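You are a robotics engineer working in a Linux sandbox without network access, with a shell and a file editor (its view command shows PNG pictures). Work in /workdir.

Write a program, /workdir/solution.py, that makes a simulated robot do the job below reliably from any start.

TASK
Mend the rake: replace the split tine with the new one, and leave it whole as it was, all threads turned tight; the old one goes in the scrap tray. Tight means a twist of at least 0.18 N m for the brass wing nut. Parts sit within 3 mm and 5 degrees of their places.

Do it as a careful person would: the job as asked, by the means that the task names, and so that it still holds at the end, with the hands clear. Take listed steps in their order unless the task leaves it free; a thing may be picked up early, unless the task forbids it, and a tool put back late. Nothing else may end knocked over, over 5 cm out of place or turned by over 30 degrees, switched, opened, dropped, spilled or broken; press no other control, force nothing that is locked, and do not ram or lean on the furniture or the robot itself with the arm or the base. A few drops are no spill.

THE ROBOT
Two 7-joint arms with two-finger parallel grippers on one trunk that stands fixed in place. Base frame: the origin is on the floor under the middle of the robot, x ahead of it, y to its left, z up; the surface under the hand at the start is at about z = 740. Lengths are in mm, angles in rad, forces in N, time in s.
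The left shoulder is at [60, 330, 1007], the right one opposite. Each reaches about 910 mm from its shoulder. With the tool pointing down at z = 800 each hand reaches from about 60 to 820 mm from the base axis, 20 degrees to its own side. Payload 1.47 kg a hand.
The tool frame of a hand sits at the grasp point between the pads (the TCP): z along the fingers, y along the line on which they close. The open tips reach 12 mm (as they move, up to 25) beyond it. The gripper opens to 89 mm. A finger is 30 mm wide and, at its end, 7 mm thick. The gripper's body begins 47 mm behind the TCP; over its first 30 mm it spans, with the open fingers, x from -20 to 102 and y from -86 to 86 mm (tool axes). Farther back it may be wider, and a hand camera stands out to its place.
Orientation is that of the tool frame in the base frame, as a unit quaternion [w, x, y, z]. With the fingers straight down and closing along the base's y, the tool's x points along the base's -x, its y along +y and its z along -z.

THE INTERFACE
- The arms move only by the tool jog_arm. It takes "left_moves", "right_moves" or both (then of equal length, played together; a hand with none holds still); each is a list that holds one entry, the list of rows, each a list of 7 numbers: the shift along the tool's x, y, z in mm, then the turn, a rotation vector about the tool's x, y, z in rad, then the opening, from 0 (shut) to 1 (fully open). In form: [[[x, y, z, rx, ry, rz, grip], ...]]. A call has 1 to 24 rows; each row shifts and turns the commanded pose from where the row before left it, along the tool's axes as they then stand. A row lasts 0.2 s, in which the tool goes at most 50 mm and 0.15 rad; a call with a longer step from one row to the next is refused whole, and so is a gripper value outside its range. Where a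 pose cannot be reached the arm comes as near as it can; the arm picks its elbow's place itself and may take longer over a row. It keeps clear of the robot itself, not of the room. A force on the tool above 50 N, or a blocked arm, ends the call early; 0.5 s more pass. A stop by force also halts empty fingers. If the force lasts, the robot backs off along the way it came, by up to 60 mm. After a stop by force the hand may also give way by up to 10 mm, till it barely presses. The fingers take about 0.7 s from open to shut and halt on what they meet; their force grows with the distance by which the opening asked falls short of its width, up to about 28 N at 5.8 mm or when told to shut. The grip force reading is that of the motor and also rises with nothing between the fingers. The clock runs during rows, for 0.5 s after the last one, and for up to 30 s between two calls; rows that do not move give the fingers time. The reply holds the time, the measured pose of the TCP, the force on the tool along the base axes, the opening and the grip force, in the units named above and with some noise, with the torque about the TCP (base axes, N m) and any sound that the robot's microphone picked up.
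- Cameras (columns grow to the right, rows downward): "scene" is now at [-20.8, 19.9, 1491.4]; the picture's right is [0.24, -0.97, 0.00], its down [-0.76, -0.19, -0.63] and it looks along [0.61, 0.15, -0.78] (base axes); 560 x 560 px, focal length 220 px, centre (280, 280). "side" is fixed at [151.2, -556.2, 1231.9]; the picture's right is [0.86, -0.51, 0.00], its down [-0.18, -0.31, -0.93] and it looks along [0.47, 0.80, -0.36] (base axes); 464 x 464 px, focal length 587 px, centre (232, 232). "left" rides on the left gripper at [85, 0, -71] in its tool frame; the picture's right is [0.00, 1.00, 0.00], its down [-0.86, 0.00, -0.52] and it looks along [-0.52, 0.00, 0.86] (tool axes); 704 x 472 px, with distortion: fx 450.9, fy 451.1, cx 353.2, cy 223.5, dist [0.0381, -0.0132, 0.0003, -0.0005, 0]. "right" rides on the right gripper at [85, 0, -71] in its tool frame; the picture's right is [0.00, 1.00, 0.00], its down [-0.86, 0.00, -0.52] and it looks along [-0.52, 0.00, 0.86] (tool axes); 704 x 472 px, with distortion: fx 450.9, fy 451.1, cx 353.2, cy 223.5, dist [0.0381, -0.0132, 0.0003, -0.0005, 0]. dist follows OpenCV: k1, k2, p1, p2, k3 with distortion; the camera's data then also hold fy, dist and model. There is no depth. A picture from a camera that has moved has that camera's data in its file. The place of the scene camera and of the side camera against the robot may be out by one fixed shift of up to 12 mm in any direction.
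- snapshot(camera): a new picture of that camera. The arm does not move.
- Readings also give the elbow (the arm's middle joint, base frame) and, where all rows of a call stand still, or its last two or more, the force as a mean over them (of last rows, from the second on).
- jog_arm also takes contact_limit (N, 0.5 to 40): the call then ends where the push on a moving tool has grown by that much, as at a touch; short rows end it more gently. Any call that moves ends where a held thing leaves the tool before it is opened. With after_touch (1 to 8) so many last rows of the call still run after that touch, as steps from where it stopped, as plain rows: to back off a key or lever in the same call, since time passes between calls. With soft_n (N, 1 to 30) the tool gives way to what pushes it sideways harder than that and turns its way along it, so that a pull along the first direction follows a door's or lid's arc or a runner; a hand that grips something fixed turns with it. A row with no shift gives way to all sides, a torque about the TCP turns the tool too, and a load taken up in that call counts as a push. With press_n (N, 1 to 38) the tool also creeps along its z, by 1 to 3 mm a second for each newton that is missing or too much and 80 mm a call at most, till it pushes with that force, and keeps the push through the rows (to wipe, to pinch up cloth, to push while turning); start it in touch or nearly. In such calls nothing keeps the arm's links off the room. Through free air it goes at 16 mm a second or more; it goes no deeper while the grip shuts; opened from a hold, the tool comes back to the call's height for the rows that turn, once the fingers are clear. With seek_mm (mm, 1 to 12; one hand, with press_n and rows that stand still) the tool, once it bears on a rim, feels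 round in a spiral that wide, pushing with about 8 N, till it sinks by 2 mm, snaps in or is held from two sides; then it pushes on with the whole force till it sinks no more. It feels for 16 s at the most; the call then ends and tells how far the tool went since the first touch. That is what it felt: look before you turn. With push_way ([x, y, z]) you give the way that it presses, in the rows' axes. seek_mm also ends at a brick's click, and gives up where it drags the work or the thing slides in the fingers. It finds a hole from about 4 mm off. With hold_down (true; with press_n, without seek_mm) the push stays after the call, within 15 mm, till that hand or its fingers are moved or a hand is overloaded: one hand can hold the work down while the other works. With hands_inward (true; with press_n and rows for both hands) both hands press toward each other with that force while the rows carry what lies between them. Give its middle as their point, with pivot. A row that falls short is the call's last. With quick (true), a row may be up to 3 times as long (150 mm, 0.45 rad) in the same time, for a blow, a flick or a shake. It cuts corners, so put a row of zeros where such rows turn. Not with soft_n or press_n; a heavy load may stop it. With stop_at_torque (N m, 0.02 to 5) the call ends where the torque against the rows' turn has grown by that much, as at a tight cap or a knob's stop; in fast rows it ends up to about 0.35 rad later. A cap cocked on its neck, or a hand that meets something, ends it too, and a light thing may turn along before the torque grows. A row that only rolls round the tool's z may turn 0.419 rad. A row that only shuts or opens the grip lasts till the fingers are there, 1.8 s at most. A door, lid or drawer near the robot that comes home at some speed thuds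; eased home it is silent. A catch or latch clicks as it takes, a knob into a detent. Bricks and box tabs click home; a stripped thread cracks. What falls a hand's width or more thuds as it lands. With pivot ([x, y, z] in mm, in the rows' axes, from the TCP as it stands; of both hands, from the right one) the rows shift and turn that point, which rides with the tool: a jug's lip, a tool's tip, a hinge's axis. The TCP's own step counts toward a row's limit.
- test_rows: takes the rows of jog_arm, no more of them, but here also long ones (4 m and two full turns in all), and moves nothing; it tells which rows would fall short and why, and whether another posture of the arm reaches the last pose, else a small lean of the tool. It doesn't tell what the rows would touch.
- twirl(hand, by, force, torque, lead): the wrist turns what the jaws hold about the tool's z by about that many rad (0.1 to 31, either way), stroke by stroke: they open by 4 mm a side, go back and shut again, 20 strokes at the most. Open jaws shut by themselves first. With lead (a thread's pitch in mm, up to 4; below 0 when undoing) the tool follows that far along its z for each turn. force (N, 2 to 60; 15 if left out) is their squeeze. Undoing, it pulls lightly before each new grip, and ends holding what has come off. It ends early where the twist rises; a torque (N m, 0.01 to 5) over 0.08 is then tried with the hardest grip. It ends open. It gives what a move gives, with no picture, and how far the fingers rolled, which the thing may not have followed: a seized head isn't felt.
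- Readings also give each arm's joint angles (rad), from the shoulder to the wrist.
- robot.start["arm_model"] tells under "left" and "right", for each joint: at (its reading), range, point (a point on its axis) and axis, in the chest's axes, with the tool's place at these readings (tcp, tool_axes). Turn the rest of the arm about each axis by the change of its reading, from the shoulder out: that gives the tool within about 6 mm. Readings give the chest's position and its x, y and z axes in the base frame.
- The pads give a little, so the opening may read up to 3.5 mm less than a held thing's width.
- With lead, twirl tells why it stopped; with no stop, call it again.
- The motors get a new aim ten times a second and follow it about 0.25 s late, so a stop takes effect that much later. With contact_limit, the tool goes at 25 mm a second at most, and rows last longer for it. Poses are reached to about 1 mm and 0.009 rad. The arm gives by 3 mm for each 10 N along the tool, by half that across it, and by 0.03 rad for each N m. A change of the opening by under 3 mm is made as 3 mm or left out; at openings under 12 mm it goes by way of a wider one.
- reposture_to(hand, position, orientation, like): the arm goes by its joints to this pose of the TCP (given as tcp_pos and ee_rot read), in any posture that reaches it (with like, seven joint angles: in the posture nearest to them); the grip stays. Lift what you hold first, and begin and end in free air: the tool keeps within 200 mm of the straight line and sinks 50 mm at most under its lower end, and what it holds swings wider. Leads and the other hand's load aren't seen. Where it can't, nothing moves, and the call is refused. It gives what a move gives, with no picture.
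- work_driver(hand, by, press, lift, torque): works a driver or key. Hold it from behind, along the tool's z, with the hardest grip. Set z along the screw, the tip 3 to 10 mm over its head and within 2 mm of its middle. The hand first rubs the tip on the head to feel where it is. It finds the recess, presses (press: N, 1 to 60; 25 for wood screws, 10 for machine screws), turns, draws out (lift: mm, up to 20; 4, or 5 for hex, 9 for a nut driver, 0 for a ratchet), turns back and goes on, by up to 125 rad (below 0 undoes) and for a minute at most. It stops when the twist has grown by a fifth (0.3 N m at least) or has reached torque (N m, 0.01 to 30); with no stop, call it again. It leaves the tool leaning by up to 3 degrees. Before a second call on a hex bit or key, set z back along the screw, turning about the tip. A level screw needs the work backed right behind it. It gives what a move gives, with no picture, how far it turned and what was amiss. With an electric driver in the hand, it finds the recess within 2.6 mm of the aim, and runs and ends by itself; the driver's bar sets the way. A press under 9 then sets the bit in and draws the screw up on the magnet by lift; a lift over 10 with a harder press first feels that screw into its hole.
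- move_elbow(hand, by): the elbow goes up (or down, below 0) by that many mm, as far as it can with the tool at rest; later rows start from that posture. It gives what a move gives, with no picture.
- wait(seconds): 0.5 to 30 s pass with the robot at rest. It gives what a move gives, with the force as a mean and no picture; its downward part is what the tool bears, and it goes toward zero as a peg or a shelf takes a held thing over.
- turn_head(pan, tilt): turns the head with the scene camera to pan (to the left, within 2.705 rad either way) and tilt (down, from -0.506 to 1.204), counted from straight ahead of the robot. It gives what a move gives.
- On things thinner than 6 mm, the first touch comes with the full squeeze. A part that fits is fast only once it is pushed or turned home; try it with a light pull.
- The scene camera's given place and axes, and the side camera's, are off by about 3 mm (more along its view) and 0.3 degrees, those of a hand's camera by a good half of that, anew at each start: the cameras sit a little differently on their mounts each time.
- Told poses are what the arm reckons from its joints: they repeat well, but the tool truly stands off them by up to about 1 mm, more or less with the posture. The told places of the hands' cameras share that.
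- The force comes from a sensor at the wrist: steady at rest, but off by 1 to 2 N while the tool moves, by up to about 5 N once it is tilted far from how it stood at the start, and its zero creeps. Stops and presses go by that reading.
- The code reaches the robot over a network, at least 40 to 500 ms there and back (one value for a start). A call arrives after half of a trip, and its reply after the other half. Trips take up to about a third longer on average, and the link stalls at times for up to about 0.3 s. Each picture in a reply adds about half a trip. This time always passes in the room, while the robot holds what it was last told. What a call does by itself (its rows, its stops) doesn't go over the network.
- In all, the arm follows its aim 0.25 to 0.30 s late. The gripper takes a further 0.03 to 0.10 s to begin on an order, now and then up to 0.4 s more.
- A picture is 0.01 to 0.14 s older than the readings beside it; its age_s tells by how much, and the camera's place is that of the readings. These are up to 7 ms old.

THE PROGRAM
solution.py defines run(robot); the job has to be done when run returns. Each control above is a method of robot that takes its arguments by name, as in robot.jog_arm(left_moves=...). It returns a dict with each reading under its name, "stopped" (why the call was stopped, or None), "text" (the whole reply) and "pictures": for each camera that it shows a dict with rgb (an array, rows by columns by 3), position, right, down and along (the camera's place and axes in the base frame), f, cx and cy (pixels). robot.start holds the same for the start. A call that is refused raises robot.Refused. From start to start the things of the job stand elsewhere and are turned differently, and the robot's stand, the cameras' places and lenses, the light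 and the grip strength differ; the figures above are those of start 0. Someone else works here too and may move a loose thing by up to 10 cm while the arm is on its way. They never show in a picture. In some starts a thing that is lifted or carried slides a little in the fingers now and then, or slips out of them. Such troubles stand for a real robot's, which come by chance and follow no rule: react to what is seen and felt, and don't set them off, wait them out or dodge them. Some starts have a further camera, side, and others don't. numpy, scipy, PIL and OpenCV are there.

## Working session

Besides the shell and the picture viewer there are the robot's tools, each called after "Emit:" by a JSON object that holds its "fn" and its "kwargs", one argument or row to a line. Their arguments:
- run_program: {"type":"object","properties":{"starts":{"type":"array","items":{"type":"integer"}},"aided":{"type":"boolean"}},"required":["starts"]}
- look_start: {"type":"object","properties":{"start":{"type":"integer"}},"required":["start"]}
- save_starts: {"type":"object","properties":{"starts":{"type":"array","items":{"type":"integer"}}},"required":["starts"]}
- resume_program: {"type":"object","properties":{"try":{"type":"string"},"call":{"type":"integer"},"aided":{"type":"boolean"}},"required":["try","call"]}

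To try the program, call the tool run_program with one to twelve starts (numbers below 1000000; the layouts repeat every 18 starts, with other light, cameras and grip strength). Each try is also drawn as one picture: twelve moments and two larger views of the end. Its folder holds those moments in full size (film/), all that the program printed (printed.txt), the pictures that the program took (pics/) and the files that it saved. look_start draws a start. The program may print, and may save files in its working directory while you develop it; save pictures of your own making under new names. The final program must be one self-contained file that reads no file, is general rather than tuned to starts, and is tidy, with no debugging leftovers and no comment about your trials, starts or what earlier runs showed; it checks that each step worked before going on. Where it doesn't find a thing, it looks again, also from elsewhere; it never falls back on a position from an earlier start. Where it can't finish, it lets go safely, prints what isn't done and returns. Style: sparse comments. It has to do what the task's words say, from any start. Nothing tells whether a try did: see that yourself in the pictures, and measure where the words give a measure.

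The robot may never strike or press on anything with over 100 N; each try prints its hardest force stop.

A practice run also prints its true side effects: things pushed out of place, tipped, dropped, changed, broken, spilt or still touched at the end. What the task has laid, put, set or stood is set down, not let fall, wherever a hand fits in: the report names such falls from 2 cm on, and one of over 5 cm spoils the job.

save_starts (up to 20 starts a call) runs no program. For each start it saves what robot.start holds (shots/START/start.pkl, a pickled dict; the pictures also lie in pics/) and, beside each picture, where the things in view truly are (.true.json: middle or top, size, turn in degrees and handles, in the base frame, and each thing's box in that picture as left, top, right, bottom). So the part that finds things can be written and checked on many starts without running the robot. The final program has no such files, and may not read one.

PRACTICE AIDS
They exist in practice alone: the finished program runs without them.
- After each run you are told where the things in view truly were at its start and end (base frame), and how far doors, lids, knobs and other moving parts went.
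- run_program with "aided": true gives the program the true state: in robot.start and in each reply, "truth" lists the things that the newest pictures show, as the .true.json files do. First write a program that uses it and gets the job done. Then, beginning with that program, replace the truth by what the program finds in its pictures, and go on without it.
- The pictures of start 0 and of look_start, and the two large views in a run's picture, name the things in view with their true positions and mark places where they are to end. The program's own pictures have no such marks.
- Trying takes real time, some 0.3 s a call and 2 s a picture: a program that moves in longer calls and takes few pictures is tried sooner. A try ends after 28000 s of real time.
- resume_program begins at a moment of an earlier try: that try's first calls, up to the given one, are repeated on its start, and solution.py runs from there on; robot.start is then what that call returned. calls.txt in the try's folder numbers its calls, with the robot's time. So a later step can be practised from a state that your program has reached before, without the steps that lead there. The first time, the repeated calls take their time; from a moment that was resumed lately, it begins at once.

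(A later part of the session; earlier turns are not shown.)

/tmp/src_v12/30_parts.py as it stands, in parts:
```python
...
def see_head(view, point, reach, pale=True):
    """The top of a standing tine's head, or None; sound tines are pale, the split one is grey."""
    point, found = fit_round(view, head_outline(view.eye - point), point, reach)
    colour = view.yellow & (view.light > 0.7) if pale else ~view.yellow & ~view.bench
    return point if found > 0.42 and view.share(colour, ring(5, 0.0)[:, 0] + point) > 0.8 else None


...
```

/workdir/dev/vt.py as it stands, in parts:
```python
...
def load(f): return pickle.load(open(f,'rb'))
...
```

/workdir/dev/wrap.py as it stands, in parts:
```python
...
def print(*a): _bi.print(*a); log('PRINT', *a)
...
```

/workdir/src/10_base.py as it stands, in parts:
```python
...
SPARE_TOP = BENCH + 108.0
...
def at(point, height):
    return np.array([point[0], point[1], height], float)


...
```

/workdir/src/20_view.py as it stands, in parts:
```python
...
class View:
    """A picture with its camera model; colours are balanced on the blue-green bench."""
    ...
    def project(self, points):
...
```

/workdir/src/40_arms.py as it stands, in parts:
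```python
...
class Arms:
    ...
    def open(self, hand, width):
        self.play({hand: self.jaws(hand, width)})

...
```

```bash
cd /workdir && awk '/^[0-9]+ /{n=$1} n>=91&&n<=178' runs/018_start409/log.txt | dev/fl 190 | grep -v "snap" | head -130
```

```text
91 remove_nuts.lift_off.weigh t=205.5 r p=[620.9 -130.9 919.0] y=88.1 F=[-0.3 0.5 -0.7] T=-0.01 w=16.8 j=[0.4 0.5 0.0]
 INJECTED slip right [621.1 -131.2 935.6]
93 remove_nuts.set_down.travel t=210.1 r p=[621.1 -131.2 935.6] y=224.2 F=[-0.2 0.6 -0.4] T=0.02 w=0.0 j=[0.1 0.5 -0.2]
PRINT Setback: a part slipped out of the right hand.
94 clear_hands.go t=212.6 l p=[470.4 194.8 935.8] y=269.9 F=[-0.4 -0.6 0.4] T=0.0 w=45.5 j=[0.4 -0.1 -0.0]
95 clear_hands.open t=213.9 r p=[621.1 -131.1 935.6] y=224.2 F=[0.0 0.4 -0.4] T=0.02 w=30.0 j=[0.1 0.5 -0.2]
96 clear_hands.go t=215.2 r p=[621.1 -131.1 935.6] y=224.2 F=[0.0 0.6 -0.4] T=0.02 w=30.0 j=[0.1 0.5 -0.2]
97 check_nuts.look_down.travel t=218.8 r p=[620.9 -105.5 936.7] y=90.2 F=[-0.1 0.5 -0.3] T=-0.02 w=46.0 j=[0.4 0.5 0.0]
 see_nut -> ([620.77 -129.41 876.] 0.733)
99 measure_nuts.sight_nuts.travel t=222.9 r p=[620.9 -130.7 936.2] y=269.7 F=[0.2 0.4 -0.4] T=0.01 w=46.0 j=[-0.0 0.5 -0.2]
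 see_nut -> ([621.23 -134.26 876.] 0.768)
101 measure_nuts.sight_nuts.travel t=227.0 r p=[620.6 -130.6 935.4] y=89.8 F=[-0.1 0.6 0.0] T=0.0 w=46.0 j=[0.4 0.4 0.0]
 see_nut -> ([620.99 -128.77 876.] 0.733)
 triangulate -> ([621.12 -131.5 892.25] [0. 0. 0.])
103 remove_nuts.straddle_nuts.travel t=230.7 r p=[621.4 -131.4 931.7] y=222.1 F=[-0.4 0.5 -0.3] T=0.01 w=46.0 j=[0.1 0.5 -0.2]
104 remove_nuts.straddle_nuts t=232.4 r p=[620.9 -131.5 907.2] y=222.1 F=[0.0 0.4 -0.1] T=0.0 w=46.0 j=[0.1 0.5 -0.2]
105 remove_nuts t=233.3 r p=[621.0 -131.6 907.2] y=222.1 F=[0.0 0.4 -0.2] T=0.01 w=46.0 j=[0.1 0.5 -0.2]
106 remove_nuts.lift_off.weigh t=234.6 r p=[621.0 -131.6 907.2] y=222.1 F=[0.0 0.4 -0.1] T=0.0 w=46.0 j=[0.1 0.5 -0.2]
107 lift_off._gripped.grip t=236.2 r p=[620.9 -131.6 907.2] y=222.1 F=[0.1 0.4 0.0] T=0.0 w=16.8 j=[0.1 0.5 -0.2]
108 lift_off.rise.go t=237.7 r p=[620.6 -131.5 910.3] y=222.1 F=[-0.2 0.8 -2.4] T=-0.01 w=16.8 j=[0.1 0.5 -0.2]
109 remove_nuts.lift_off.weigh t=239.0 r p=[620.6 -131.5 910.3] y=222.1 F=[-0.2 0.9 -2.3] T=0.0 w=16.8 j=[0.1 0.5 -0.2]
110 remove_nuts.lift_off t=241.7 r p=[621.1 -132.0 909.9] y=239.0 F=[-0.1 0.3 -1.8] T=0.02 w=16.5 j=[0.1 0.5 -0.2]
111 remove_nuts.lift_off.weigh t=243.0 r p=[621.1 -132.0 909.9] y=239.0 F=[-0.4 0.3 -1.6] T=0.03 w=16.5 j=[0.1 0.5 -0.2]
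112 remove_nuts.lift_off.feel t=244.3 r p=[621.0 -131.3 907.5] y=239.0 F=[-0.4 -0.2 -1.8] T=0.02 w=16.5 j=[0.1 0.5 -0.2]
113 remove_nuts.lift_off.open t=245.6 r p=[621.0 -131.2 908.2] y=239.0 F=[-0.2 0.3 -0.2] T=0.01 w=46.5 j=[0.1 0.5 -0.2]
114 remove_nuts.undo.stroke t=247.6 r p=[621.0 -130.6 908.2] y=249.6 F=[0.8 2.2 -0.2] T=-0.45 w=16.0 j=[0.0 0.5 -0.2]
 >> stopped in row 5 (right hand): the torque grew by the amount asked
PRINT Setback: a nut does not come off.
115 clear_hands.go t=248.9 l p=[470.6 194.9 935.5] y=269.9 F=[-0.3 -0.5 0.3] T=0.0 w=45.5 j=[0.4 -0.1 -0.0]
116 clear_hands.open t=250.0 r p=[621.1 -131.7 908.0] y=250.2 F=[-0.1 0.0 -0.3] T=0.01 w=32.0 j=[0.0 0.5 -0.2]
117 clear_hands.go t=251.5 r p=[620.6 -131.5 936.5] y=250.2 F=[-0.2 0.1 -0.1] T=0.0 w=32.0 j=[0.0 0.5 -0.2]
118 check_nuts.look_down.travel t=255.2 r p=[621.2 -105.9 935.4] y=90.3 F=[-0.5 0.5 0.0] T=0.02 w=46.0 j=[0.4 0.5 0.0]
 see_nut -> ([619.96 -131.28 876.] 0.803)
120 measure_nuts.sight_nuts.travel t=259.3 r p=[620.8 -131.5 935.8] y=269.8 F=[-0.2 0.3 -0.2] T=0.02 w=46.0 j=[-0.0 0.5 -0.2]
 see_nut -> ([620.25 -135.95 876.] 0.803)
122 measure_nuts.sight_nuts.travel t=263.4 r p=[621.3 -132.3 936.2] y=89.7 F=[-0.1 0.5 0.0] T=0.0 w=46.0 j=[0.3 0.4 0.0]
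 see_nut -> ([620.01 -130.06 876.] 0.803)
 triangulate -> ([620.17 -132.96 892.52] [0. 0. 0.])
124 remove_nuts.straddle_nuts.travel t=267.1 r p=[620.2 -132.3 932.0] y=226.0 F=[-0.1 0.2 0.0] T=0.0 w=46.0 j=[0.1 0.5 -0.2]
125 remove_nuts.straddle_nuts t=268.9 r p=[619.6 -133.2 907.2] y=226.0 F=[-0.3 0.3 0.2] T=0.01 w=46.0 j=[0.1 0.5 -0.2]
126 remove_nuts t=269.8 r p=[619.6 -133.2 907.3] y=226.0 F=[-0.3 0.3 0.3] T=0.0 w=46.0 j=[0.1 0.5 -0.2]
127 remove_nuts.lift_off.weigh t=271.1 r p=[619.6 -133.2 907.3] y=226.0 F=[-0.3 0.3 0.2] T=0.01 w=46.0 j=[0.1 0.5 -0.2]
128 lift_off._gripped.grip t=272.6 r p=[619.6 -133.2 907.2] y=226.0 F=[-0.3 0.2 0.3] T=0.01 w=16.8 j=[0.1 0.5 -0.2]
129 lift_off.rise.go t=274.1 r p=[619.9 -132.7 910.6] y=226.0 F=[0.7 1.6 -2.3] T=0.01 w=16.8 j=[0.1 0.5 -0.2]
130 remove_nuts.lift_off.weigh t=275.4 r p=[619.9 -132.8 910.6] y=226.0 F=[1.0 1.9 -2.2] T=0.01 w=16.8 j=[0.1 0.5 -0.2]
131 remove_nuts.lift_off t=278.1 r p=[619.7 -133.6 910.6] y=243.4 F=[-0.2 0.3 -1.5] T=0.05 w=15.5 j=[0.0 0.5 -0.2]
132 remove_nuts.lift_off.weigh t=279.4 r p=[619.6 -133.6 910.6] y=243.4 F=[-0.2 0.2 -1.6] T=0.06 w=15.5 j=[0.0 0.5 -0.2]
133 remove_nuts.lift_off.feel t=280.8 r p=[619.5 -132.5 907.2] y=243.4 F=[-0.3 -0.3 -1.1] T=0.05 w=15.5 j=[0.0 0.5 -0.2]
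134 remove_nuts.lift_off.open t=282.1 r p=[619.6 -132.3 907.6] y=243.4 F=[-0.1 0.1 0.0] T=0.01 w=46.0 j=[0.0 0.5 -0.2]
135 remove_nuts.undo.stroke t=284.0 r p=[619.5 -134.4 907.6] y=249.8 F=[-3.6 -1.9 0.8] T=-0.5 w=16.0 j=[-0.0 0.5 -0.2]
 >> stopped in row 5 (right hand): the torque grew by the amount asked
PRINT Setback: a nut does not come off.
136 clear_hands.go t=285.3 l p=[470.5 194.9 935.5] y=269.9 F=[-0.4 0.0 0.0] T=0.0 w=45.5 j=[0.4 -0.1 -0.0]
137 clear_hands.open t=286.4 r p=[620.4 -133.2 907.2] y=250.4 F=[-0.1 0.2 0.3] T=0.01 w=32.0 j=[-0.0 0.5 -0.2]
138 clear_hands.go t=287.9 r p=[620.0 -132.8 936.4] y=250.4 F=[-0.1 0.2 -0.1] T=0.0 w=32.0 j=[-0.0 0.5 -0.2]
139 check_nuts.look_down.travel t=291.9 r p=[620.4 -108.0 936.3] y=89.9 F=[-0.6 0.0 0.1] T=0.0 w=46.0 j=[0.4 0.5 0.0]
 see_nut -> ([620.95 -129.4 876.] 0.803)
141 measure_nuts.sight_nuts.travel t=295.9 r p=[619.8 -133.0 935.7] y=269.5 F=[-0.3 0.4 0.3] T=0.02 w=46.0 j=[-0.1 0.5 -0.3]
 see_nut -> ([620.93 -133.96 876.] 0.803)
143 measure_nuts.sight_nuts.travel t=300.1 r p=[620.1 -133.2 936.2] y=90.0 F=[-0.6 0.0 0.4] T=0.02 w=46.0 j=[0.3 0.4 -0.0]
 see_nut -> ([620.94 -128.72 876.] 0.803)
 triangulate -> ([620.92 -131.4 892.1] [0. 0. 0.])
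145 remove_nuts.straddle_nuts.travel t=303.8 r p=[621.6 -131.4 931.5] y=225.8 F=[-0.2 -0.1 0.1] T=0.02 w=46.0 j=[0.0 0.5 -0.2]
146 remove_nuts.straddle_nuts t=305.5 r p=[621.2 -131.3 906.8] y=226.2 F=[-0.8 0.2 0.2] T=0.01 w=46.0 j=[0.0 0.5 -0.2]
147 remove_nuts t=306.4 r p=[621.1 -131.3 906.7] y=226.2 F=[-0.7 0.2 0.1] T=0.01 w=46.0 j=[0.0 0.5 -0.2]
148 remove_nuts.lift_off.weigh t=307.7 r p=[621.1 -131.3 906.7] y=226.2 F=[-0.9 0.2 0.1] T=0.01 w=46.0 j=[0.0 0.5 -0.2]
149 lift_off._gripped.grip t=309.2 r p=[621.0 -131.2 906.7] y=226.2 F=[-1.2 0.4 0.1] T=0.0 w=16.8 j=[0.0 0.5 -0.2]
150 lift_off.rise.go t=310.7 r p=[621.0 -131.3 910.3] y=226.2 F=[-0.5 0.6 -2.1] T=-0.01 w=16.8 j=[0.0 0.5 -0.2]
151 remove_nuts.lift_off.weigh t=312.0 r p=[621.0 -131.3 910.3] y=226.2 F=[-0.4 0.4 -2.1] T=-0.01 w=16.8 j=[0.0 0.5 -0.2]
152 remove_nuts.lift_off t=314.7 r p=[621.1 -130.9 909.8] y=243.2 F=[-0.4 0.3 -1.8] T=0.04 w=16.0 j=[-0.0 0.5 -0.2]
153 remove_nuts.lift_off.weigh t=316.1 r p=[621.1 -130.9 909.9] y=243.2 F=[-0.5 0.5 -1.8] T=0.04 w=16.0 j=[-0.0 0.5 -0.2]
154 remove_nuts.lift_off.feel t=317.4 r p=[620.9 -131.7 907.2] y=243.2 F=[-1.0 0.1 -1.3] T=0.04 w=15.5 j=[-0.0 0.5 -0.2]
155 remove_nuts.lift_off.open t=318.7 r p=[621.0 -131.7 907.2] y=243.2 F=[-0.5 0.0 0.0] T=0.0 w=46.0 j=[-0.0 0.5 -0.2]
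156 remove_nuts.undo.stroke t=320.6 r p=[621.0 -130.9 907.4] y=249.8 F=[0.5 1.8 0.0] T=-0.45 w=16.0 j=[-0.0 0.5 -0.2]
 >> stopped in row 5 (right hand): the torque grew by the amount asked
PRINT Setback: a nut does not come off.
157 clear_hands.go t=321.9 l p=[470.6 195.0 935.5] y=269.9 F=[-0.2 0.2 0.0] T=0.0 w=45.5 j=[0.4 -0.1 -0.0]
158 clear_hands.open t=323.0 r p=[621.3 -131.8 907.3] y=250.4 F=[-0.2 0.3 -0.1] T=0.0 w=32.0 j=[-0.0 0.5 -0.2]
159 clear_hands.go t=324.5 r p=[620.7 -131.9 936.3] y=250.4 F=[-0.2 0.0 -0.2] T=0.02 w=32.0 j=[-0.0 0.5 -0.2]
160 check_nuts.look_down.travel t=328.8 r p=[621.1 -106.1 935.4] y=90.1 F=[-0.5 0.0 0.2] T=0.01 w=46.0 j=[0.4 0.5 -0.0]
 see_nut -> ([620.1 -131.27 876.] 0.803)
162 measure_nuts.sight_nuts.travel t=333.0 r p=[620.9 -131.3 936.2] y=269.7 F=[-0.2 0.4 0.0] T=0.02 w=46.0 j=[-0.1 0.5 -0.3]
 see_nut -> ([620.46 -135.68 876.] 0.803)
164 measure_nuts.sight_nuts.travel t=337.1 r p=[620.5 -131.3 936.3] y=89.9 F=[-0.2 0.5 -0.1] T=0.01 w=46.0 j=[0.3 0.4 -0.0]
 see_nut -> ([620.46 -130.19 876.] 0.803)
 triangulate -> ([620.48 -132.87 892.27] [0. 0. 0.])
166 remove_nuts.straddle_nuts.travel t=340.8 r p=[620.9 -132.5 931.8] y=226.1 F=[-0.3 0.4 0.2] T=0.02 w=46.0 j=[0.0 0.5 -0.2]
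167 remove_nuts.straddle_nuts t=342.5 r p=[620.4 -134.0 906.3] y=226.1 F=[-0.4 0.2 -0.1] T=0.01 w=46.0 j=[0.0 0.5 -0.2]
168 remove_nuts t=343.4 r p=[620.4 -133.9 906.5] y=226.1 F=[-0.5 0.3 -0.1] T=0.0 w=46.0 j=[0.0 0.5 -0.2]
169 remove_nuts.lift_off.weigh t=344.7 r p=[620.4 -133.9 906.5] y=226.1 F=[-0.4 0.3 -0.1] T=0.0 w=46.0 j=[0.0 0.5 -0.2]
170 lift_off._gripped.grip t=346.2 r p=[620.2 -133.6 906.5] y=226.1 F=[-1.2 1.1 0.0] T=0.02 w=16.8 j=[0.0 0.5 -0.2]
171 lift_off.rise.go t=348.0 r p=[620.3 -133.1 910.2] y=226.0 F=[-0.3 0.4 -0.3] T=0.01 w=16.8 j=[0.0 0.5 -0.2]
172 remove_nuts.lift_off.weigh t=349.3 r p=[620.3 -132.9 910.2] y=226.0 F=[-0.3 0.3 -0.2] T=0.01 w=16.8 j=[0.0 0.5 -0.2]
173 lift_off.rise.go t=351.0 r p=[620.3 -133.1 918.3] y=226.0 F=[-0.7 0.3 0.0] T=0.01 w=16.8 j=[0.0 0.5 -0.2]
174 remove_nuts.lift_off.weigh t=352.3 r p=[620.2 -133.1 918.3] y=226.0 F=[-0.7 0.4 -0.1] T=0.01 w=16.8 j=[0.0 0.5 -0.2]
175 remove_nuts.set_down.travel t=356.0 r p=[470.1 -235.0 807.0] y=269.4 F=[-0.7 0.3 -0.3] T=0.02 w=16.8 j=[-0.3 0.1 -0.1]
176 remove_nuts.set_down.go t=357.3 r p=[470.8 -233.4 787.1] y=270.2 F=[-0.4 0.6 -0.1] T=0.01 w=16.8 j=[-0.3 0.2 -0.2]
177 remove_nuts.set_down.feel t=359.9 r p=[469.9 -234.5 767.3] y=269.8 F=[-0.8 0.0 0.5] T=0.01 w=16.8 j=[-0.2 0.3 -0.2]
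 >> stopped in row 9 (right hand): touch
178 remove_nuts.set_down.open t=361.0 r p=[469.9 -234.5 767.2] y=269.8 F=[-0.6 0.2 0.1] T=0.02 w=45.5 j=[-0.2 0.3 -0.2]
```

```bash
cd /workdir && awk '/^[0-9]+ /{n=$1} n>=299&&n<=370' runs/018_start409/log.txt | dev/fl 170 | grep -v "snap" | sed 's/ j=.*//' | head -130
```

```text
299 draw_tine.travel.swing t=591.9 r p=[620.5 -273.3 935.8] y=269.8 F=[-0.2 0.1 0.4] T=0.01 w=88.5
300 fit_new_tine.draw_tine.travel t=593.3 r p=[619.9 -274.2 913.5] y=269.9 F=[0.0 0.0 0.6] T=0.0 w=32.5
 see_head -> [620.42 -270.02 848.]
302 draw_tine.reach_for.go t=594.9 r p=[620.7 -273.2 883.9] y=269.4 F=[-0.1 0.0 0.3] T=0.0 w=32.5
303 draw_tine.reach_for.feel t=596.8 r p=[619.8 -273.1 863.6] y=269.9 F=[-0.1 0.1 0.8] T=0.0 w=32.5
304 draw_tine._gripped.grip t=598.1 r p=[619.8 -273.2 863.7] y=269.9 F=[0.0 0.2 0.9] T=0.01 w=16.0
 slip planned ('fit_new_tine' 'right' False) 12
305 draw_tine.rise.go t=600.0 r p=[620.4 -273.0 875.7] y=269.9 F=[0.0 0.1 0.4] T=0.0 w=16.0
 INJECTED slip right [619.6 -273.5 925.7]
307 draw_tine.rise.go t=604.5 r p=[619.6 -273.5 925.7] y=269.9 F=[0.1 0.4 0.5] T=0.01 w=0.0
PRINT Setback: a part slipped out of the right hand.
308 clear_hands.go t=605.8 l p=[532.3 330.2 979.8] y=269.5 F=[0.0 0.1 0.1] T=-0.01 w=88.8
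309 clear_hands.open t=607.1 r p=[619.6 -273.5 925.8] y=269.9 F=[0.1 0.3 0.5] T=0.01 w=30.0
310 clear_hands.go t=608.4 r p=[619.5 -273.7 935.9] y=269.9 F=[0.1 0.2 0.2] T=0.01 w=30.0
311 new_tine_seated.travel.swing t=610.5 r p=[620.7 -52.3 938.0] y=269.8 F=[0.1 0.2 0.6] T=0.03 w=30.0
312 fit_new_tine.new_tine_seated.travel t=612.6 r p=[621.2 -49.2 937.7] y=269.8 F=[0.0 0.3 0.5] T=0.01 w=32.8
 see_head -> None
 new_tine_seated -> False
314 draw_tine.travel.swing t=614.5 r p=[619.5 -274.8 936.1] y=269.3 F=[0.0 0.1 0.6] T=0.0 w=32.8
315 fit_new_tine.draw_tine.travel t=615.8 r p=[621.2 -272.6 913.7] y=270.2 F=[0.0 0.1 0.4] T=0.01 w=32.8
 see_head -> [626.32 -275.68 848.]
317 draw_tine.reach_for.go t=617.4 r p=[626.0 -279.5 882.9] y=269.6 F=[0.1 -0.1 0.5] T=0.02 w=32.8
318 draw_tine.reach_for.feel t=619.1 r p=[626.6 -278.9 864.3] y=269.6 F=[-0.2 -0.1 0.3] T=0.0 w=32.8
319 draw_tine._gripped.grip t=620.6 r p=[625.8 -278.9 864.1] y=269.7 F=[-2.7 0.2 1.2] T=0.02 w=16.5
320 draw_tine.rise.go t=622.5 r p=[626.2 -279.4 875.7] y=269.7 F=[-1.1 0.4 0.5] T=0.02 w=16.5
321 draw_tine.rise.go t=624.7 r p=[625.6 -279.4 925.9] y=269.6 F=[-0.2 0.0 0.3] T=0.0 w=16.5
 draw_tine -> <[-2.47 0. 16.23] z=[0.341 -0.005 -0.94]>
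322 fit_new_tine.travel t=628.2 r p=[620.1 -50.1 999.4] y=269.8 F=[-0.4 0.2 0.2] T=-0.01 w=16.5
 fit_held -> (<[-2.52 0.31 16.48] z=[0.297 -0.005 -0.955]> 0.533)
 held_tine -> <[-2.52 0. 16.48] z=[0.297 -0.005 -0.955]>
 see_head -> [621.31 -19.16 862.]
324 fit_new_tine.sink_tine.go t=630.7 r p=[621.6 -49.7 976.7] y=269.8 F=[0.1 0.1 0.3] T=0.01 w=16.5
325 fit_new_tine.sink_tine.feel t=632.5 r p=[621.6 -49.3 964.2] y=269.8 F=[-0.1 0.1 0.9] T=0.01 w=16.5
 >> stopped in row 5 (right hand): touch
326 sink_tine.rise.go t=634.0 r p=[621.4 -50.3 984.7] y=269.8 F=[-0.1 0.1 0.3] T=0.01 w=16.0
 sink_tine -> False
327 fit_new_tine.travel t=635.3 r p=[621.0 -49.1 999.8] y=269.8 F=[0.0 0.3 0.5] T=0.01 w=16.0
 fit_held -> (<[-2.31 0.69 16.42] z=[0.284 -0.004 -0.959]> 0.500)
 held_tine -> <[-2.52 0. 16.48] z=[0.297 -0.005 -0.955]>
 see_head -> [621.75 -18.82 862.]
329 fit_new_tine.sink_tine.go t=637.8 r p=[621.1 -49.5 976.4] y=269.8 F=[0.3 0.3 0.3] T=0.03 w=16.0
330 fit_new_tine.sink_tine.feel t=639.5 r p=[621.6 -50.0 963.8] y=269.8 F=[-0.3 0.3 1.1] T=0.0 w=16.0
 >> stopped in row 5 (right hand): touch
331 sink_tine.rise.go t=641.0 r p=[621.2 -49.7 984.7] y=269.8 F=[0.2 0.3 0.1] T=0.02 w=16.0
 sink_tine -> False
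332 fit_new_tine.travel t=642.3 r p=[621.3 -49.5 1000.7] y=269.8 F=[0.1 0.1 0.0] T=0.01 w=16.0
 fit_held -> (<[-2.41 0.16 16.73] z=[0.28 -0.001 -0.96]> 0.489)
 held_tine -> <[-2.52 0. 16.48] z=[0.297 -0.005 -0.955]>
 see_head -> [621.24 -19.33 862.]
334 fit_new_tine.sink_tine.go t=644.8 r p=[620.6 -50.2 975.9] y=269.8 F=[0.0 0.1 0.2] T=0.01 w=16.0
335 fit_new_tine.sink_tine.feel t=646.5 r p=[621.1 -49.9 963.9] y=269.8 F=[0.0 0.0 0.9] T=0.04 w=16.0
 >> stopped in row 5 (right hand): touch
336 sink_tine.rise.go t=648.1 r p=[620.6 -49.8 984.5] y=269.8 F=[-0.2 0.3 0.3] T=0.0 w=16.0
 sink_tine -> False
337 fit_new_tine.travel t=649.4 r p=[621.0 -49.8 1000.2] y=269.8 F=[0.0 0.2 0.4] T=0.01 w=16.0
 fit_held -> (<[-2.53 0.52 16.43] z=[0.276 -0.002 -0.961]> 0.467)
 held_tine -> <[-2.52 0. 16.48] z=[0.297 -0.005 -0.955]>
 see_head -> [621.3 -18.84 862.]
339 fit_new_tine.sink_tine.go t=651.9 r p=[620.8 -49.9 976.4] y=269.3 F=[0.1 0.3 0.4] T=0.02 w=16.0
340 fit_new_tine.sink_tine.feel t=653.6 r p=[621.1 -49.5 963.8] y=269.3 F=[-0.2 0.6 1.2] T=0.02 w=16.0
 >> stopped in row 5 (right hand): touch
341 sink_tine.rise.go t=655.1 r p=[621.2 -50.1 984.8] y=269.3 F=[0.1 0.1 0.2] T=0.02 w=16.0
 sink_tine -> False
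PRINT Setback: the new tine will not go into its hole.
342 clear_hands.go t=656.4 l p=[532.4 329.9 979.4] y=269.5 F=[0.1 0.3 -0.3] T=-0.01 w=88.8
343 clear_hands.travel t=659.0 r p=[521.6 -19.3 1015.8] y=270.2 F=[0.0 0.2 0.3] T=0.01 w=16.0
344 clear_hands.feel t=664.5 r p=[520.8 -18.7 898.2] y=269.6 F=[0.0 0.1 0.4] T=0.01 w=16.0
345 clear_hands.feel t=667.5 r p=[521.0 -18.8 852.4] y=269.6 F=[-0.1 0.4 0.4] T=0.0 w=16.0
 >> stopped in row 12 (right hand): touch
346 clear_hands.open t=668.6 r p=[521.0 -18.6 852.6] y=269.6 F=[-0.1 0.2 0.4] T=0.01 w=31.5
347 clear_hands.go t=670.7 r p=[520.8 -19.4 936.6] y=269.6 F=[-0.1 0.0 0.1] T=0.01 w=31.5
348 fit_new_tine.new_tine_seated.travel t=673.2 r p=[621.2 -50.4 937.5] y=269.8 F=[-0.1 0.2 0.5] T=0.01 w=31.5
 see_head -> None
 new_tine_seated -> False
350 draw_tine.travel.swing t=675.7 r p=[620.7 -272.5 935.8] y=269.9 F=[-0.3 0.3 0.2] T=0.01 w=31.5
351 fit_new_tine.draw_tine.travel t=677.8 r p=[620.0 -275.2 913.8] y=269.4 F=[-0.1 0.3 0.6] T=0.01 w=31.5
 see_head -> None
 draw_tine -> None
353 look_down.travel.go t=679.5 r p=[619.8 -275.0 936.0] y=269.3 F=[0.0 0.4 0.2] T=0.0 w=88.5
354 look_down.travel.swing t=684.6 r p=[521.3 -53.5 979.8] y=89.8 F=[0.3 0.2 0.3] T=0.0 w=88.5
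355 search.look_down.travel t=686.0 r p=[520.6 -55.0 979.9] y=89.8 F=[0.1 0.1 0.3] T=0.01 w=88.5
 T tine [524.0 1.0 746.0] -10.0 87 [733.0 759.0]
 T keeper strip [455.0 -20.0 746.0] -90.0 0 [740.0 752.0]
 T brass wing nut [470.0 194.0 750.0] 90.0 0 [740.0 761.0]
 T brass wing nut [470.0 -234.0 750.0] -88.0 0 [740.0 761.0]
 T split tine [606.0 303.0 750.0] -174.0 87 [738.0 762.0]
 fit_silhouette -> (<[531.85 49.5 748.81] z=[0.149 0.987 0.052]> 0.939)
357 examine.look_down.travel t=690.2 r p=[524.5 16.1 980.6] y=269.5 F=[0.0 0.3 0.2] T=0.02 w=88.5
 T tine [524.0 1.0 746.0] -10.0 87 [733.0 759.0]
 T keeper strip [455.0 -20.0 746.0] -90.0 0 [740.0 752.0]
 T brass wing nut [470.0 194.0 750.0] 90.0 0 [740.0 761.0]
 T brass wing nut [470.0 -234.0 750.0] -88.0 0 [740.0 761.0]
 T split tine [606.0 303.0 750.0] -174.0 87 [738.0 762.0]
359 examine.look_down.travel t=694.3 r p=[524.9 -15.6 979.8] y=89.9 F=[0.0 0.3 0.3] T=0.01 w=88.5
 T tine [524.0 1.0 746.0] -10.0 87 [733.0 759.0]
 T keeper strip [455.0 -20.0 746.0] -90.0 0 [740.0 752.0]
 T brass wing nut [470.0 194.0 750.0] 90.0 0 [740.0 761.0]
 T brass wing nut [470.0 -234.0 750.0] -88.0 0 [740.0 761.0]
 T split tine [606.0 303.0 750.0] -174.0 87 [738.0 762.0]
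 fit_silhouette -> (<[531.85 50.5 748.81] z=[0.149 0.987 0.052]> 0.927)
 locate -> <[531.85 50.5 748.81] z=[0.149 0.987 0.052]>
361 send_hand.travel.swing t=696.4 l p=[380.0 339.9 1015.8] y=270.0 F=[0.5 0.1 0.0] T=-0.01 w=88.8
362 pick_up.send_hand.travel t=697.7 l p=[380.3 340.1 1015.8] y=270.0 F=[0.3 -0.2 -0.2] T=-0.01 w=88.8
363 pick_up.send_hand.travel t=703.0 r p=[524.1 -5.8 820.7] y=261.5 F=[0.1 0.0 0.4] T=0.05 w=29.5
364 stand_new_tine.pick_up.go t=704.3 r p=[526.8 19.5 790.3] y=261.4 F=[-0.3 0.2 0.4] T=0.0 w=29.5
365 stand_new_tine.pick_up.feel t=706.8 r p=[530.2 39.4 768.6] y=261.4 F=[0.2 -0.2 2.2] T=-0.03 w=29.5
366 pick_up._gripped.grip t=708.1 r p=[530.4 39.4 768.8] y=261.4 F=[0.6 0.0 3.4] T=0.0 w=16.0
367 stand_new_tine.pick_up.go t=710.3 r p=[526.5 19.0 789.5] y=261.4 F=[-0.4 0.2 0.3] T=-0.03 w=16.0
368 stand_new_tine.pick_up.go t=712.4 r p=[523.8 -5.5 921.5] y=261.4 F=[-0.2 -0.2 0.1] T=0.01 w=16.0
 pick_up -> (right <[-4.44 -0.17 22.47] z=[0.794 0.001 0.608]>)
PRINT Setback: the new tine will not go back into its holder.
369 clear_hands.go t=713.7 l p=[380.0 340.2 1016.0] y=270.0 F=[0.1 -0.1 -0.8] T=-0.01 w=88.8
370 clear_hands.travel t=717.4 r p=[521.1 -19.2 1016.1] y=269.7 F=[-0.1 0.0 0.2] T=0.0 w=16.0
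```

```bash
cd /workdir && dev/sm 018_start401 | tail -60 | cut -c1-150; ls runs/018_start401 | grep -i "draw_tine"
```

```text
 STEP find_rake 0
5 STEP calibrate 10.3
14 STEP find_tray 22.6
17 STEP find_spare 29
20 STEP choose_spots 33
20 STEP remove_nuts 33
50 INJECTED slip left [520.6 244.5 936.2]
52 Setback: a part slipped out of the left hand.
61 T nut [420 264 748] -180 90 [734 762]
65 locate -> <[420.09 273.5 748.29] z=[-0.02 -1 0]>
73 pick_up -> (left <[-25.27 0.58 16.24] z=[1 0.00 -0.00]>)
80 T nut [522 265 750] 92 0 [740 761]
84 locate -> <[522.35 265.67 740.] z=[0 0 1]>
100 INJECTED slip right [671.4 -83 936.4]
102 Setback: a part slipped out of the right hand.
123 Setback: a nut does not come off.
146 STEP remove_keeper 326.8
152 INJECTED slip left [669.8 83.5 917.6]
154 Setback: a part slipped out of the left hand.
175 STEP find_split_tine 380.7
179 STEP scrap_split_tine 389.3
186 INJECTED slip left [670.3 8.1 983.9]
188 Setback: a part slipped out of the left hand.
206 STEP fit_new_tine 443.1
214 INJECTED slip right [669.8 -224.3 1016]
216 Setback: a part slipped out of the right hand.
229 T tine [672 -221 798] -104 7 [747 849]
229 T keeper strip [506 29 746] -90 0 [740 752]
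229 T nut [520 -185 750] -91 0 [740 761]
229 T split tine [726 304 750] 156 87 [738 762]
295 locate -> <[676.19 -224.96 843.1] z=[0.09 -0.04 0.99]>
295 pick_up -> (None None)
295 Setback: there is no room for a hand around the new tine.
375 locate -> <[676.9 -224.66 847.61] z=[0.10 -0.02 0.99]>
375 pick_up -> (None None)
375 Setback: there is no room for a hand around the new tine.
490 Setback: the new tine is nowhere to be seen.
568 locate -> <[669.79 -240.61 815.41] z=[0.05 -0.31 0.94]>
568 pick_up -> (None None)
568 Setback: there is no room for a hand around the new tine.
684 Setback: the new tine is nowhere to be seen.
762 locate -> <[677.01 -225.17 847.31] z=[0.13 -0.07 0.98]>
762 pick_up -> (None None)
762 Setback: there is no room for a hand around the new tine.
764 Not done: fit the new tine; put the keeper back; screw the nuts tight.
764 STEP withdraw 1519.2
181_scrap_split_tine-draw_tine_left.pkl
193_scrap_split_tine-draw_tine_left.pkl
209_fit_new_tine-draw_tine_right.pkl
225_fit_new_tine-draw_tine_right.pkl
305_fit_new_tine-draw_tine_right.pkl
385_fit_new_tine-draw_tine_right.pkl
498_fit_new_tine-draw_tine_right.pkl
578_fit_new_tine-draw_tine_right.pkl
692_fit_new_tine-draw_tine_right.pkl
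```

```bash
cd /workdir && cat dev/jt.py dev/resume.py dev/ed.py /tmp/t.py
```

```text
import glob,pickle,sys,json,time
for f in sorted(glob.glob('/workdir/src/*.py')): exec(compile(open(f).read(),f,'exec'))
_s=open('/workdir/dev/vt.py').read().split('\n'); exec('\n'.join(_s[2:]))
class FakeRobot:
    class Refused(Exception): pass
    def __init__(s,start): s.start=start
def job_for(s):
    st=load(f'/workdir/shots/{s}/start.pkl'); j=Job(FakeRobot(st)); 
    return j
def true_things(s):
    out={}
    for f in sorted(glob.glob(f'/workdir/shots/{s}/pics/*.true.json')):
        d=json.load(open(f))
        for t in (d if isinstance(d,list) else d.get('things',d.get('truth'))): out.setdefault(t['name'],t)
    return out
# resume.py rundir step [skip,steps] [extra.py]  -> builds solution.py resuming at the start of that step
import sys,glob,base64,subprocess
run,step=sys.argv[1:3]; skip=sys.argv[3].split(',') if len(sys.argv)>3 and sys.argv[3] else []
extra=open(sys.argv[4]).read() if len(sys.argv)>4 else ''
order='find_rake calibrate find_tray find_spare choose_spots remove_nuts remove_keeper find_split_tine scrap_split_tine fit_new_tine refit_keeper screw_nuts'.split()
f=sorted(glob.glob(f'/workdir/runs/{run}/state_*_{step}.pk'))[0]; call=int(f.split('state_')[1][:3])
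code=f'''
import base64 as _b64
_SKIP += {order[:order.index(step)]+skip}
_init = Job.__init__
def _resumed(job, robot):
    robot.start = dict(robot.start); robot.start.setdefault('pictures', {{}})
    _init(job, robot); robot.n = {call}
    state, arms = _pickle.loads(_b64.b64decode({base64.b64encode(open(f,'rb').read())!r}))
    job.__dict__.update(state); job.arms.__dict__.update(arms)
Job.__init__ = _resumed
'''+extra
open('/tmp/extra.py','w').write(code); subprocess.run(['/workdir/build.sh','dev','/tmp/extra.py']); print('resume at call',call)
class F:
    def __init__(s,p): s.p='/workdir/src/'+p; s.s=open(s.p).read()
    def rep(s,a,b):
        assert s.s.count(a)==1,(a,s.s.count(a)); s.s=s.s.replace(a,b)
    def sub(s,a,b,new):
        i=s.s.index(a); j=s.s.index(b,i); s.s=s.s[:i]+new+s.s[j:]
    def save(s): open(s.p,'w').write(s.s)
exec(open('/workdir/dev/jt.py').read())
class A:
    def __getattr__(s,n): return lambda *a,**k: None
    def pose(s,h): return LEVEL,np.eye(3)
def test(rx,ry,part,p,R,owner,tray=None,keeper=None):
    j=Bench(FakeRobot({})); j.set_rake(np.array([rx,ry,0.]),PI/2); j.places['holder']=upright(j.on_rake(-250,BENCH))
    if tray: j.places['tray']=upright([*tray[:2],TRAY_RIM],rad(tray[2]))
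    if keeper: j.places['keeper']=upright([*keeper,752],PI/2)
    j.arms=A(); pose=part.resting(np.array(p,float),R); got=[]
    sh=j.send_hand; t=time.time()
    def spy(*a):
        r=sh(*a); got.append(r)
        if r[0]:
            y,l=yaw_and_lean(r[1][2][1]); print('  ',r[0],'yaw',round(np.degrees(y)%360),'lean',np.degrees(l[:2]).round(),'tips',local(placed(25*UP,r[1][2]),j.rake).round(),'shift',(r[1][3][0]-r[1][2][0]).round(),f'{time.time()-t:.1f}s')
        return r
    j.send_hand=spy; print(part.name,local(np.array(p),j.rake),end='')
    if j.pick_up(part,pose,owner)[0] is None:
        try: j.drag(part,pose,owner)
        except Again as e: print('  ',e,f'{time.time()-t:.1f}s')
L=lambda a: turn(rad(a)*UP)@turn(rad(87)*Y)
test(620,-70,STRIP,(562,-65,740),turn(PI/2*UP),'right')
test(670,70,STRIP,(590,65,740),turn(PI/2*UP),'left')
test(570,30,NUT,(612,-170,740),turn(rad(156)*UP)@turn(PI/2*X),'right')
test(670,-20,NUT,(698,356,744),turn(rad(128)*UP)@turn(PI/2*X),'left',(702,308,-118))
test(570,80,NEW_TINE,(495,-43,740),L(83),'right',None,(457,70))
test(570,80,NEW_TINE,(515,43,740),L(83),'right',None,(405,80))
test(570,80,NEW_TINE,(530,43,748),L(90),'right',None,(405,80))
test(570,-20,NEW_TINE,(570,-205,740),L(0),'right')
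test(570,-20,NEW_TINE,(630,-80,740),L(90),'right')
test(620,-20,SPLIT_TINE,(680,80,740),L(60),'left')
test(670,-20,SPLIT_TINE,(730,80,740),L(60),'left')
test(670,-20,SPLIT_TINE,(732,286,744),L(81),'left',(702,307,-117))
test(570,30,SPLIT_TINE,(617,329,740),turn(rad(222)*UP)@turn(rad(115)*Y),'left',(696,358,-129))
```

```bash
cd /workdir && cat > /tmp/a.py <<'E'
exec(open('/workdir/dev/jt.py').read())
ims=[]
for f in ['018_start401/209_fit_new_tine-draw_tine_right.pkl','018_start401/225_fit_new_tine-draw_tine_right.pkl','018_start409/316_fit_new_tine-draw_tine_right.pkl']:
    d=load('/workdir/runs/'+f); v=View(d['pic'],d['err']); h=d['places']['holder'][0]
    top=at(h,SPARE_TOP)
    print(f,top,[see_head(v,top,r) for r in (5,9,13)])
    c=v.project(top).astype(int); ims.append(cv2.resize(d['pic']['rgb'][max(c[1]-110,0):c[1]+130,c[0]-120:c[0]+120],None,fx=1.5,fy=1.5))
cv2.imwrite('/tmp/m.png',np.hstack(ims)[...,::-1])
E
python3 /tmp/a.py
```

```text
018_start401/209_fit_new_tine-draw_tine_right.pkl [ 669.89 -220.45  848.  ] [array([ 669.89, -220.62,  848.  ]), array([ 669.89, -220.62,  848.  ]), array([ 669.89, -220.62,  848.  ])]
018_start401/225_fit_new_tine-draw_tine_right.pkl [ 669.89 -220.45  848.  ] [None, array([ 676.46, -224.43,  848.  ]), array([ 676.46, -224.43,  848.  ])]
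018_start409/316_fit_new_tine-draw_tine_right.pkl [ 620.24 -270.21  848.  ] [array([ 626.32, -275.68,  848.  ]), array([ 626.34, -275.76,  848.  ]), array([ 626.34, -275.76,  848.  ])]
```

View /tmp/m.png

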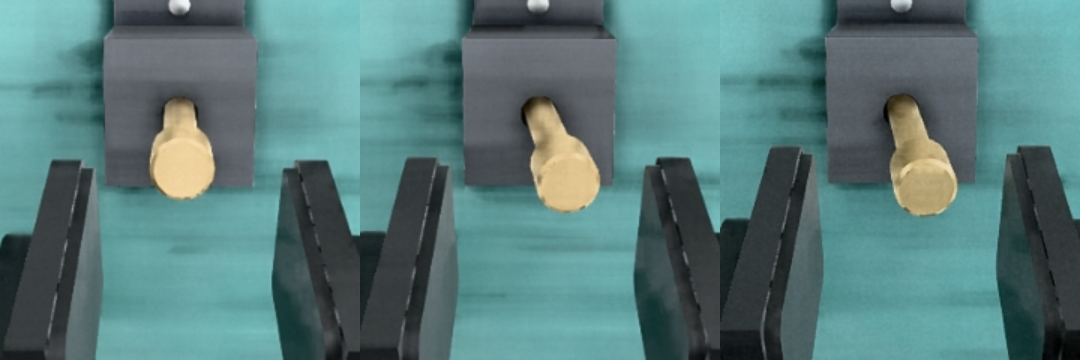

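```bash
cd /workdir && dev/sm 018_start414 | tail -42 | cut -c1-150; awk '/^[0-9]+ /{n=$1} /pick_up/' runs/018_start414/log.txt | dev/fl 190 | sed 's/ j=.*//' | tail -12
```

```text
80 T nut [422 294 748] -179 90 [734 762]
84 locate -> <[421.91 304.1 748.29] z=[-0 -1 0]>
91 Setback: a part slipped out of the left hand.
100 T nut [392 236 748] -76 90 [734 762]
104 locate -> <[401.88 238.95 748.29] z=[-0.96 -0.27 0]>
111 pick_up -> (left <[-23.97 0.35 16.15] z=[1 0.00 -0.00]>)
118 T nut [421 322 750] -92 0 [740 761]
122 locate -> <[420.45 321.66 740.] z=[0 0 1]>
138 INJECTED slip right [570.7 -33.3 936]
140 Setback: a part slipped out of the right hand.
163 STEP remove_keeper 330.6
169 INJECTED slip left [569.6 132.8 917.3]
171 Setback: a part slipped out of the left hand.
192 STEP find_split_tine 377.8
196 STEP scrap_split_tine 385.6
203 INJECTED slip left [569.8 57.8 1015.3]
205 Setback: a part slipped out of the left hand.
223 STEP fit_new_tine 431.3
231 INJECTED slip right [570.1 -173.5 925.4]
233 Setback: a part slipped out of the right hand.
255 STEP refit_keeper 482.4
263 INJECTED slip left [404.4 134 935.9]
265 Setback: a part slipped out of the left hand.
278 T keeper strip [394 83 746] -93 0 [740 752]
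278 T nut [421 -137 750] -91 0 [740 761]
278 T split tine [662 294 750] -140 87 [738 762]
282 locate -> <[393.39 70.7 752.] z=[0 0 1]>
288 Setback: a part slipped out of the left hand.
301 T keeper strip [388 90 746] -91 0 [740 752]
305 locate -> <[388.12 88.32 752.] z=[0 0 1]>
311 Setback: a part slipped out of the left hand.
323 T keeper strip [500 81 746] -91 0 [740 752]
327 locate -> <[500.55 82.07 752.] z=[0 0 1]>
332 Setback: the left hand met something beside the keeper.
347 locate -> <[500.47 82.13 752.] z=[0 0 1]>
352 Setback: the left hand met something beside the keeper.
367 locate -> <[500.77 81.45 752.] z=[0 0 1]>
372 Setback: the left hand met something beside the keeper.
387 locate -> <[500.59 82.44 752.] z=[0 0 1]>
392 Setback: the left hand met something beside the keeper.
394 Not done: put the keeper back; screw the nuts tight.
394 STEP withdraw 712.2
351 bring_back.pick_up.feel t=638.9 l p=[492.9 81.7 784.2] y=89.3 F=[-0.2 0.4 0.9] T=-0.01 w=37.6
352 bring_back.pick_up.go t=640.3 l p=[484.4 83.1 838.4] y=88.9 F=[0.2 -0.2 0.4] T=0.0 w=37.6
368 pick_up.send_hand.travel t=665.0 r p=[379.5 -340.0 1016.3] y=90.0 F=[0.2 -0.4 0.9] T=-0.01 w=35.6
369 pick_up.send_hand.travel t=669.6 l p=[484.6 81.8 837.9] y=88.9 F=[-0.3 -0.1 0.4] T=-0.01 w=38.0
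370 bring_back.pick_up.go t=670.8 l p=[491.2 81.6 799.3] y=88.9 F=[-0.1 0.5 0.3] T=-0.02 w=38.0
371 bring_back.pick_up.feel t=672.6 l p=[492.7 81.2 784.1] y=88.9 F=[-2.8 1.1 1.0] T=0.05 w=37.6
372 bring_back.pick_up.go t=674.0 l p=[485.0 82.3 839.1] y=89.0 F=[0.4 0.2 0.7] T=0.0 w=38.0
388 pick_up.send_hand.travel t=700.4 r p=[380.1 -339.7 1015.6] y=90.2 F=[0.3 -0.4 0.9] T=0.0 w=35.6
389 pick_up.send_hand.travel t=704.9 l p=[484.0 83.1 838.3] y=89.0 F=[0.2 -0.1 0.6] T=0.0 w=38.4
390 bring_back.pick_up.go t=706.1 l p=[491.2 83.0 798.9] y=89.0 F=[0.2 0.1 0.1] T=0.0 w=38.4
391 bring_back.pick_up.feel t=707.7 l p=[492.9 82.7 788.8] y=89.0 F=[-0.8 0.7 0.9] T=0.02 w=38.4
392 bring_back.pick_up.go t=709.1 l p=[484.6 82.6 839.4] y=89.4 F=[0.5 -0.1 0.3] T=0.0 w=38.4
```

```bash
cd /workdir && dev/sm 018_start404 | head -50 | cut -c1-150
```

```text
 STEP find_rake 0
5 STEP calibrate 9.3
14 STEP find_tray 19.2
17 STEP find_spare 24.6
20 STEP choose_spots 29.4
20 STEP remove_nuts 29.4
48 INJECTED slip left [619.2 90.5 918.9]
50 Setback: a part slipped out of the left hand.
88 INJECTED slip right [620.7 -132.7 910.9]
90 Setback: a part slipped out of the right hand.
113 STEP remove_keeper 232.4
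121 INJECTED slip right [620.2 -74.3 936.3]
123 Setback: a part slipped out of the right hand.
144 STEP find_split_tine 280.2
150 STEP scrap_split_tine 290.4
157 INJECTED slip left [620.9 -44.5 1015.7]
159 Setback: a part slipped out of the left hand.
170 T keeper strip [455 -20 746] -90 0 [740 752]
170 T nut [391 196 750] 89 0 [740 761]
170 T nut [471 -236 750] 89 0 [740 761]
170 T split tine [558 96 753] -116 96 [737 768]
175 locate -> <[517.02 115.47 748.81] z=[-0.88 0.46 0.05]>
182 pick_up -> (left <[-10.96 -0.2 16.65] z=[-0.72 0.00 -0.68]>)
191 T split tine [501 274 750] -152 87 [737 764]
195 locate -> <[475.79 315.2 748.81] z=[-0.52 0.85 0.05]>
195 STEP fit_new_tine 371.6
205 INJECTED slip right [619.8 -53.3 994.2]
207 Setback: a part slipped out of the right hand.
212 STEP refit_keeper 397
218 INJECTED slip right [595.1 -77.2 923.8]
220 Setback: a part slipped out of the right hand.
232 T keeper strip [540 -27 746] -81 180 [740 752]
236 locate -> <[537.95 -17.51 752.] z=[0 0 1]>
243 Setback: a part slipped out of the right hand.
260 locate -> <[532.92 -21.11 752.] z=[0 0 1]>
266 Setback: a part slipped out of the right hand.
279 T keeper strip [533 -22 746] -80 180 [740 752]
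283 locate -> <[530.06 -12.11 752.] z=[0 0 1]>
290 pick_up -> (right <[-55.22 -0.07 13.64] z=[-0.00 0.00 -1]>)
301 locate -> <[454.7 -29.69 752.] z=[0 0 1]>
303 Setback: the keeper is no longer where it was.
315 T keeper strip [390 -34 746] -87 180 [740 752]
319 locate -> <[389.07 -35.17 752.] z=[0 0 1]>
325 Setback: a part slipped out of the right hand.
338 T keeper strip [407 -40 746] -82 180 [740 752]
342 locate -> <[404.72 -31.73 752.] z=[0 0 1]>
368 STEP screw_nuts 653.1
378 INJECTED slip left [620 78 922.7]
380 Setback: a part slipped out of the left hand.
388 T keeper strip [620 -21 868] -90 180 [862 874]
```

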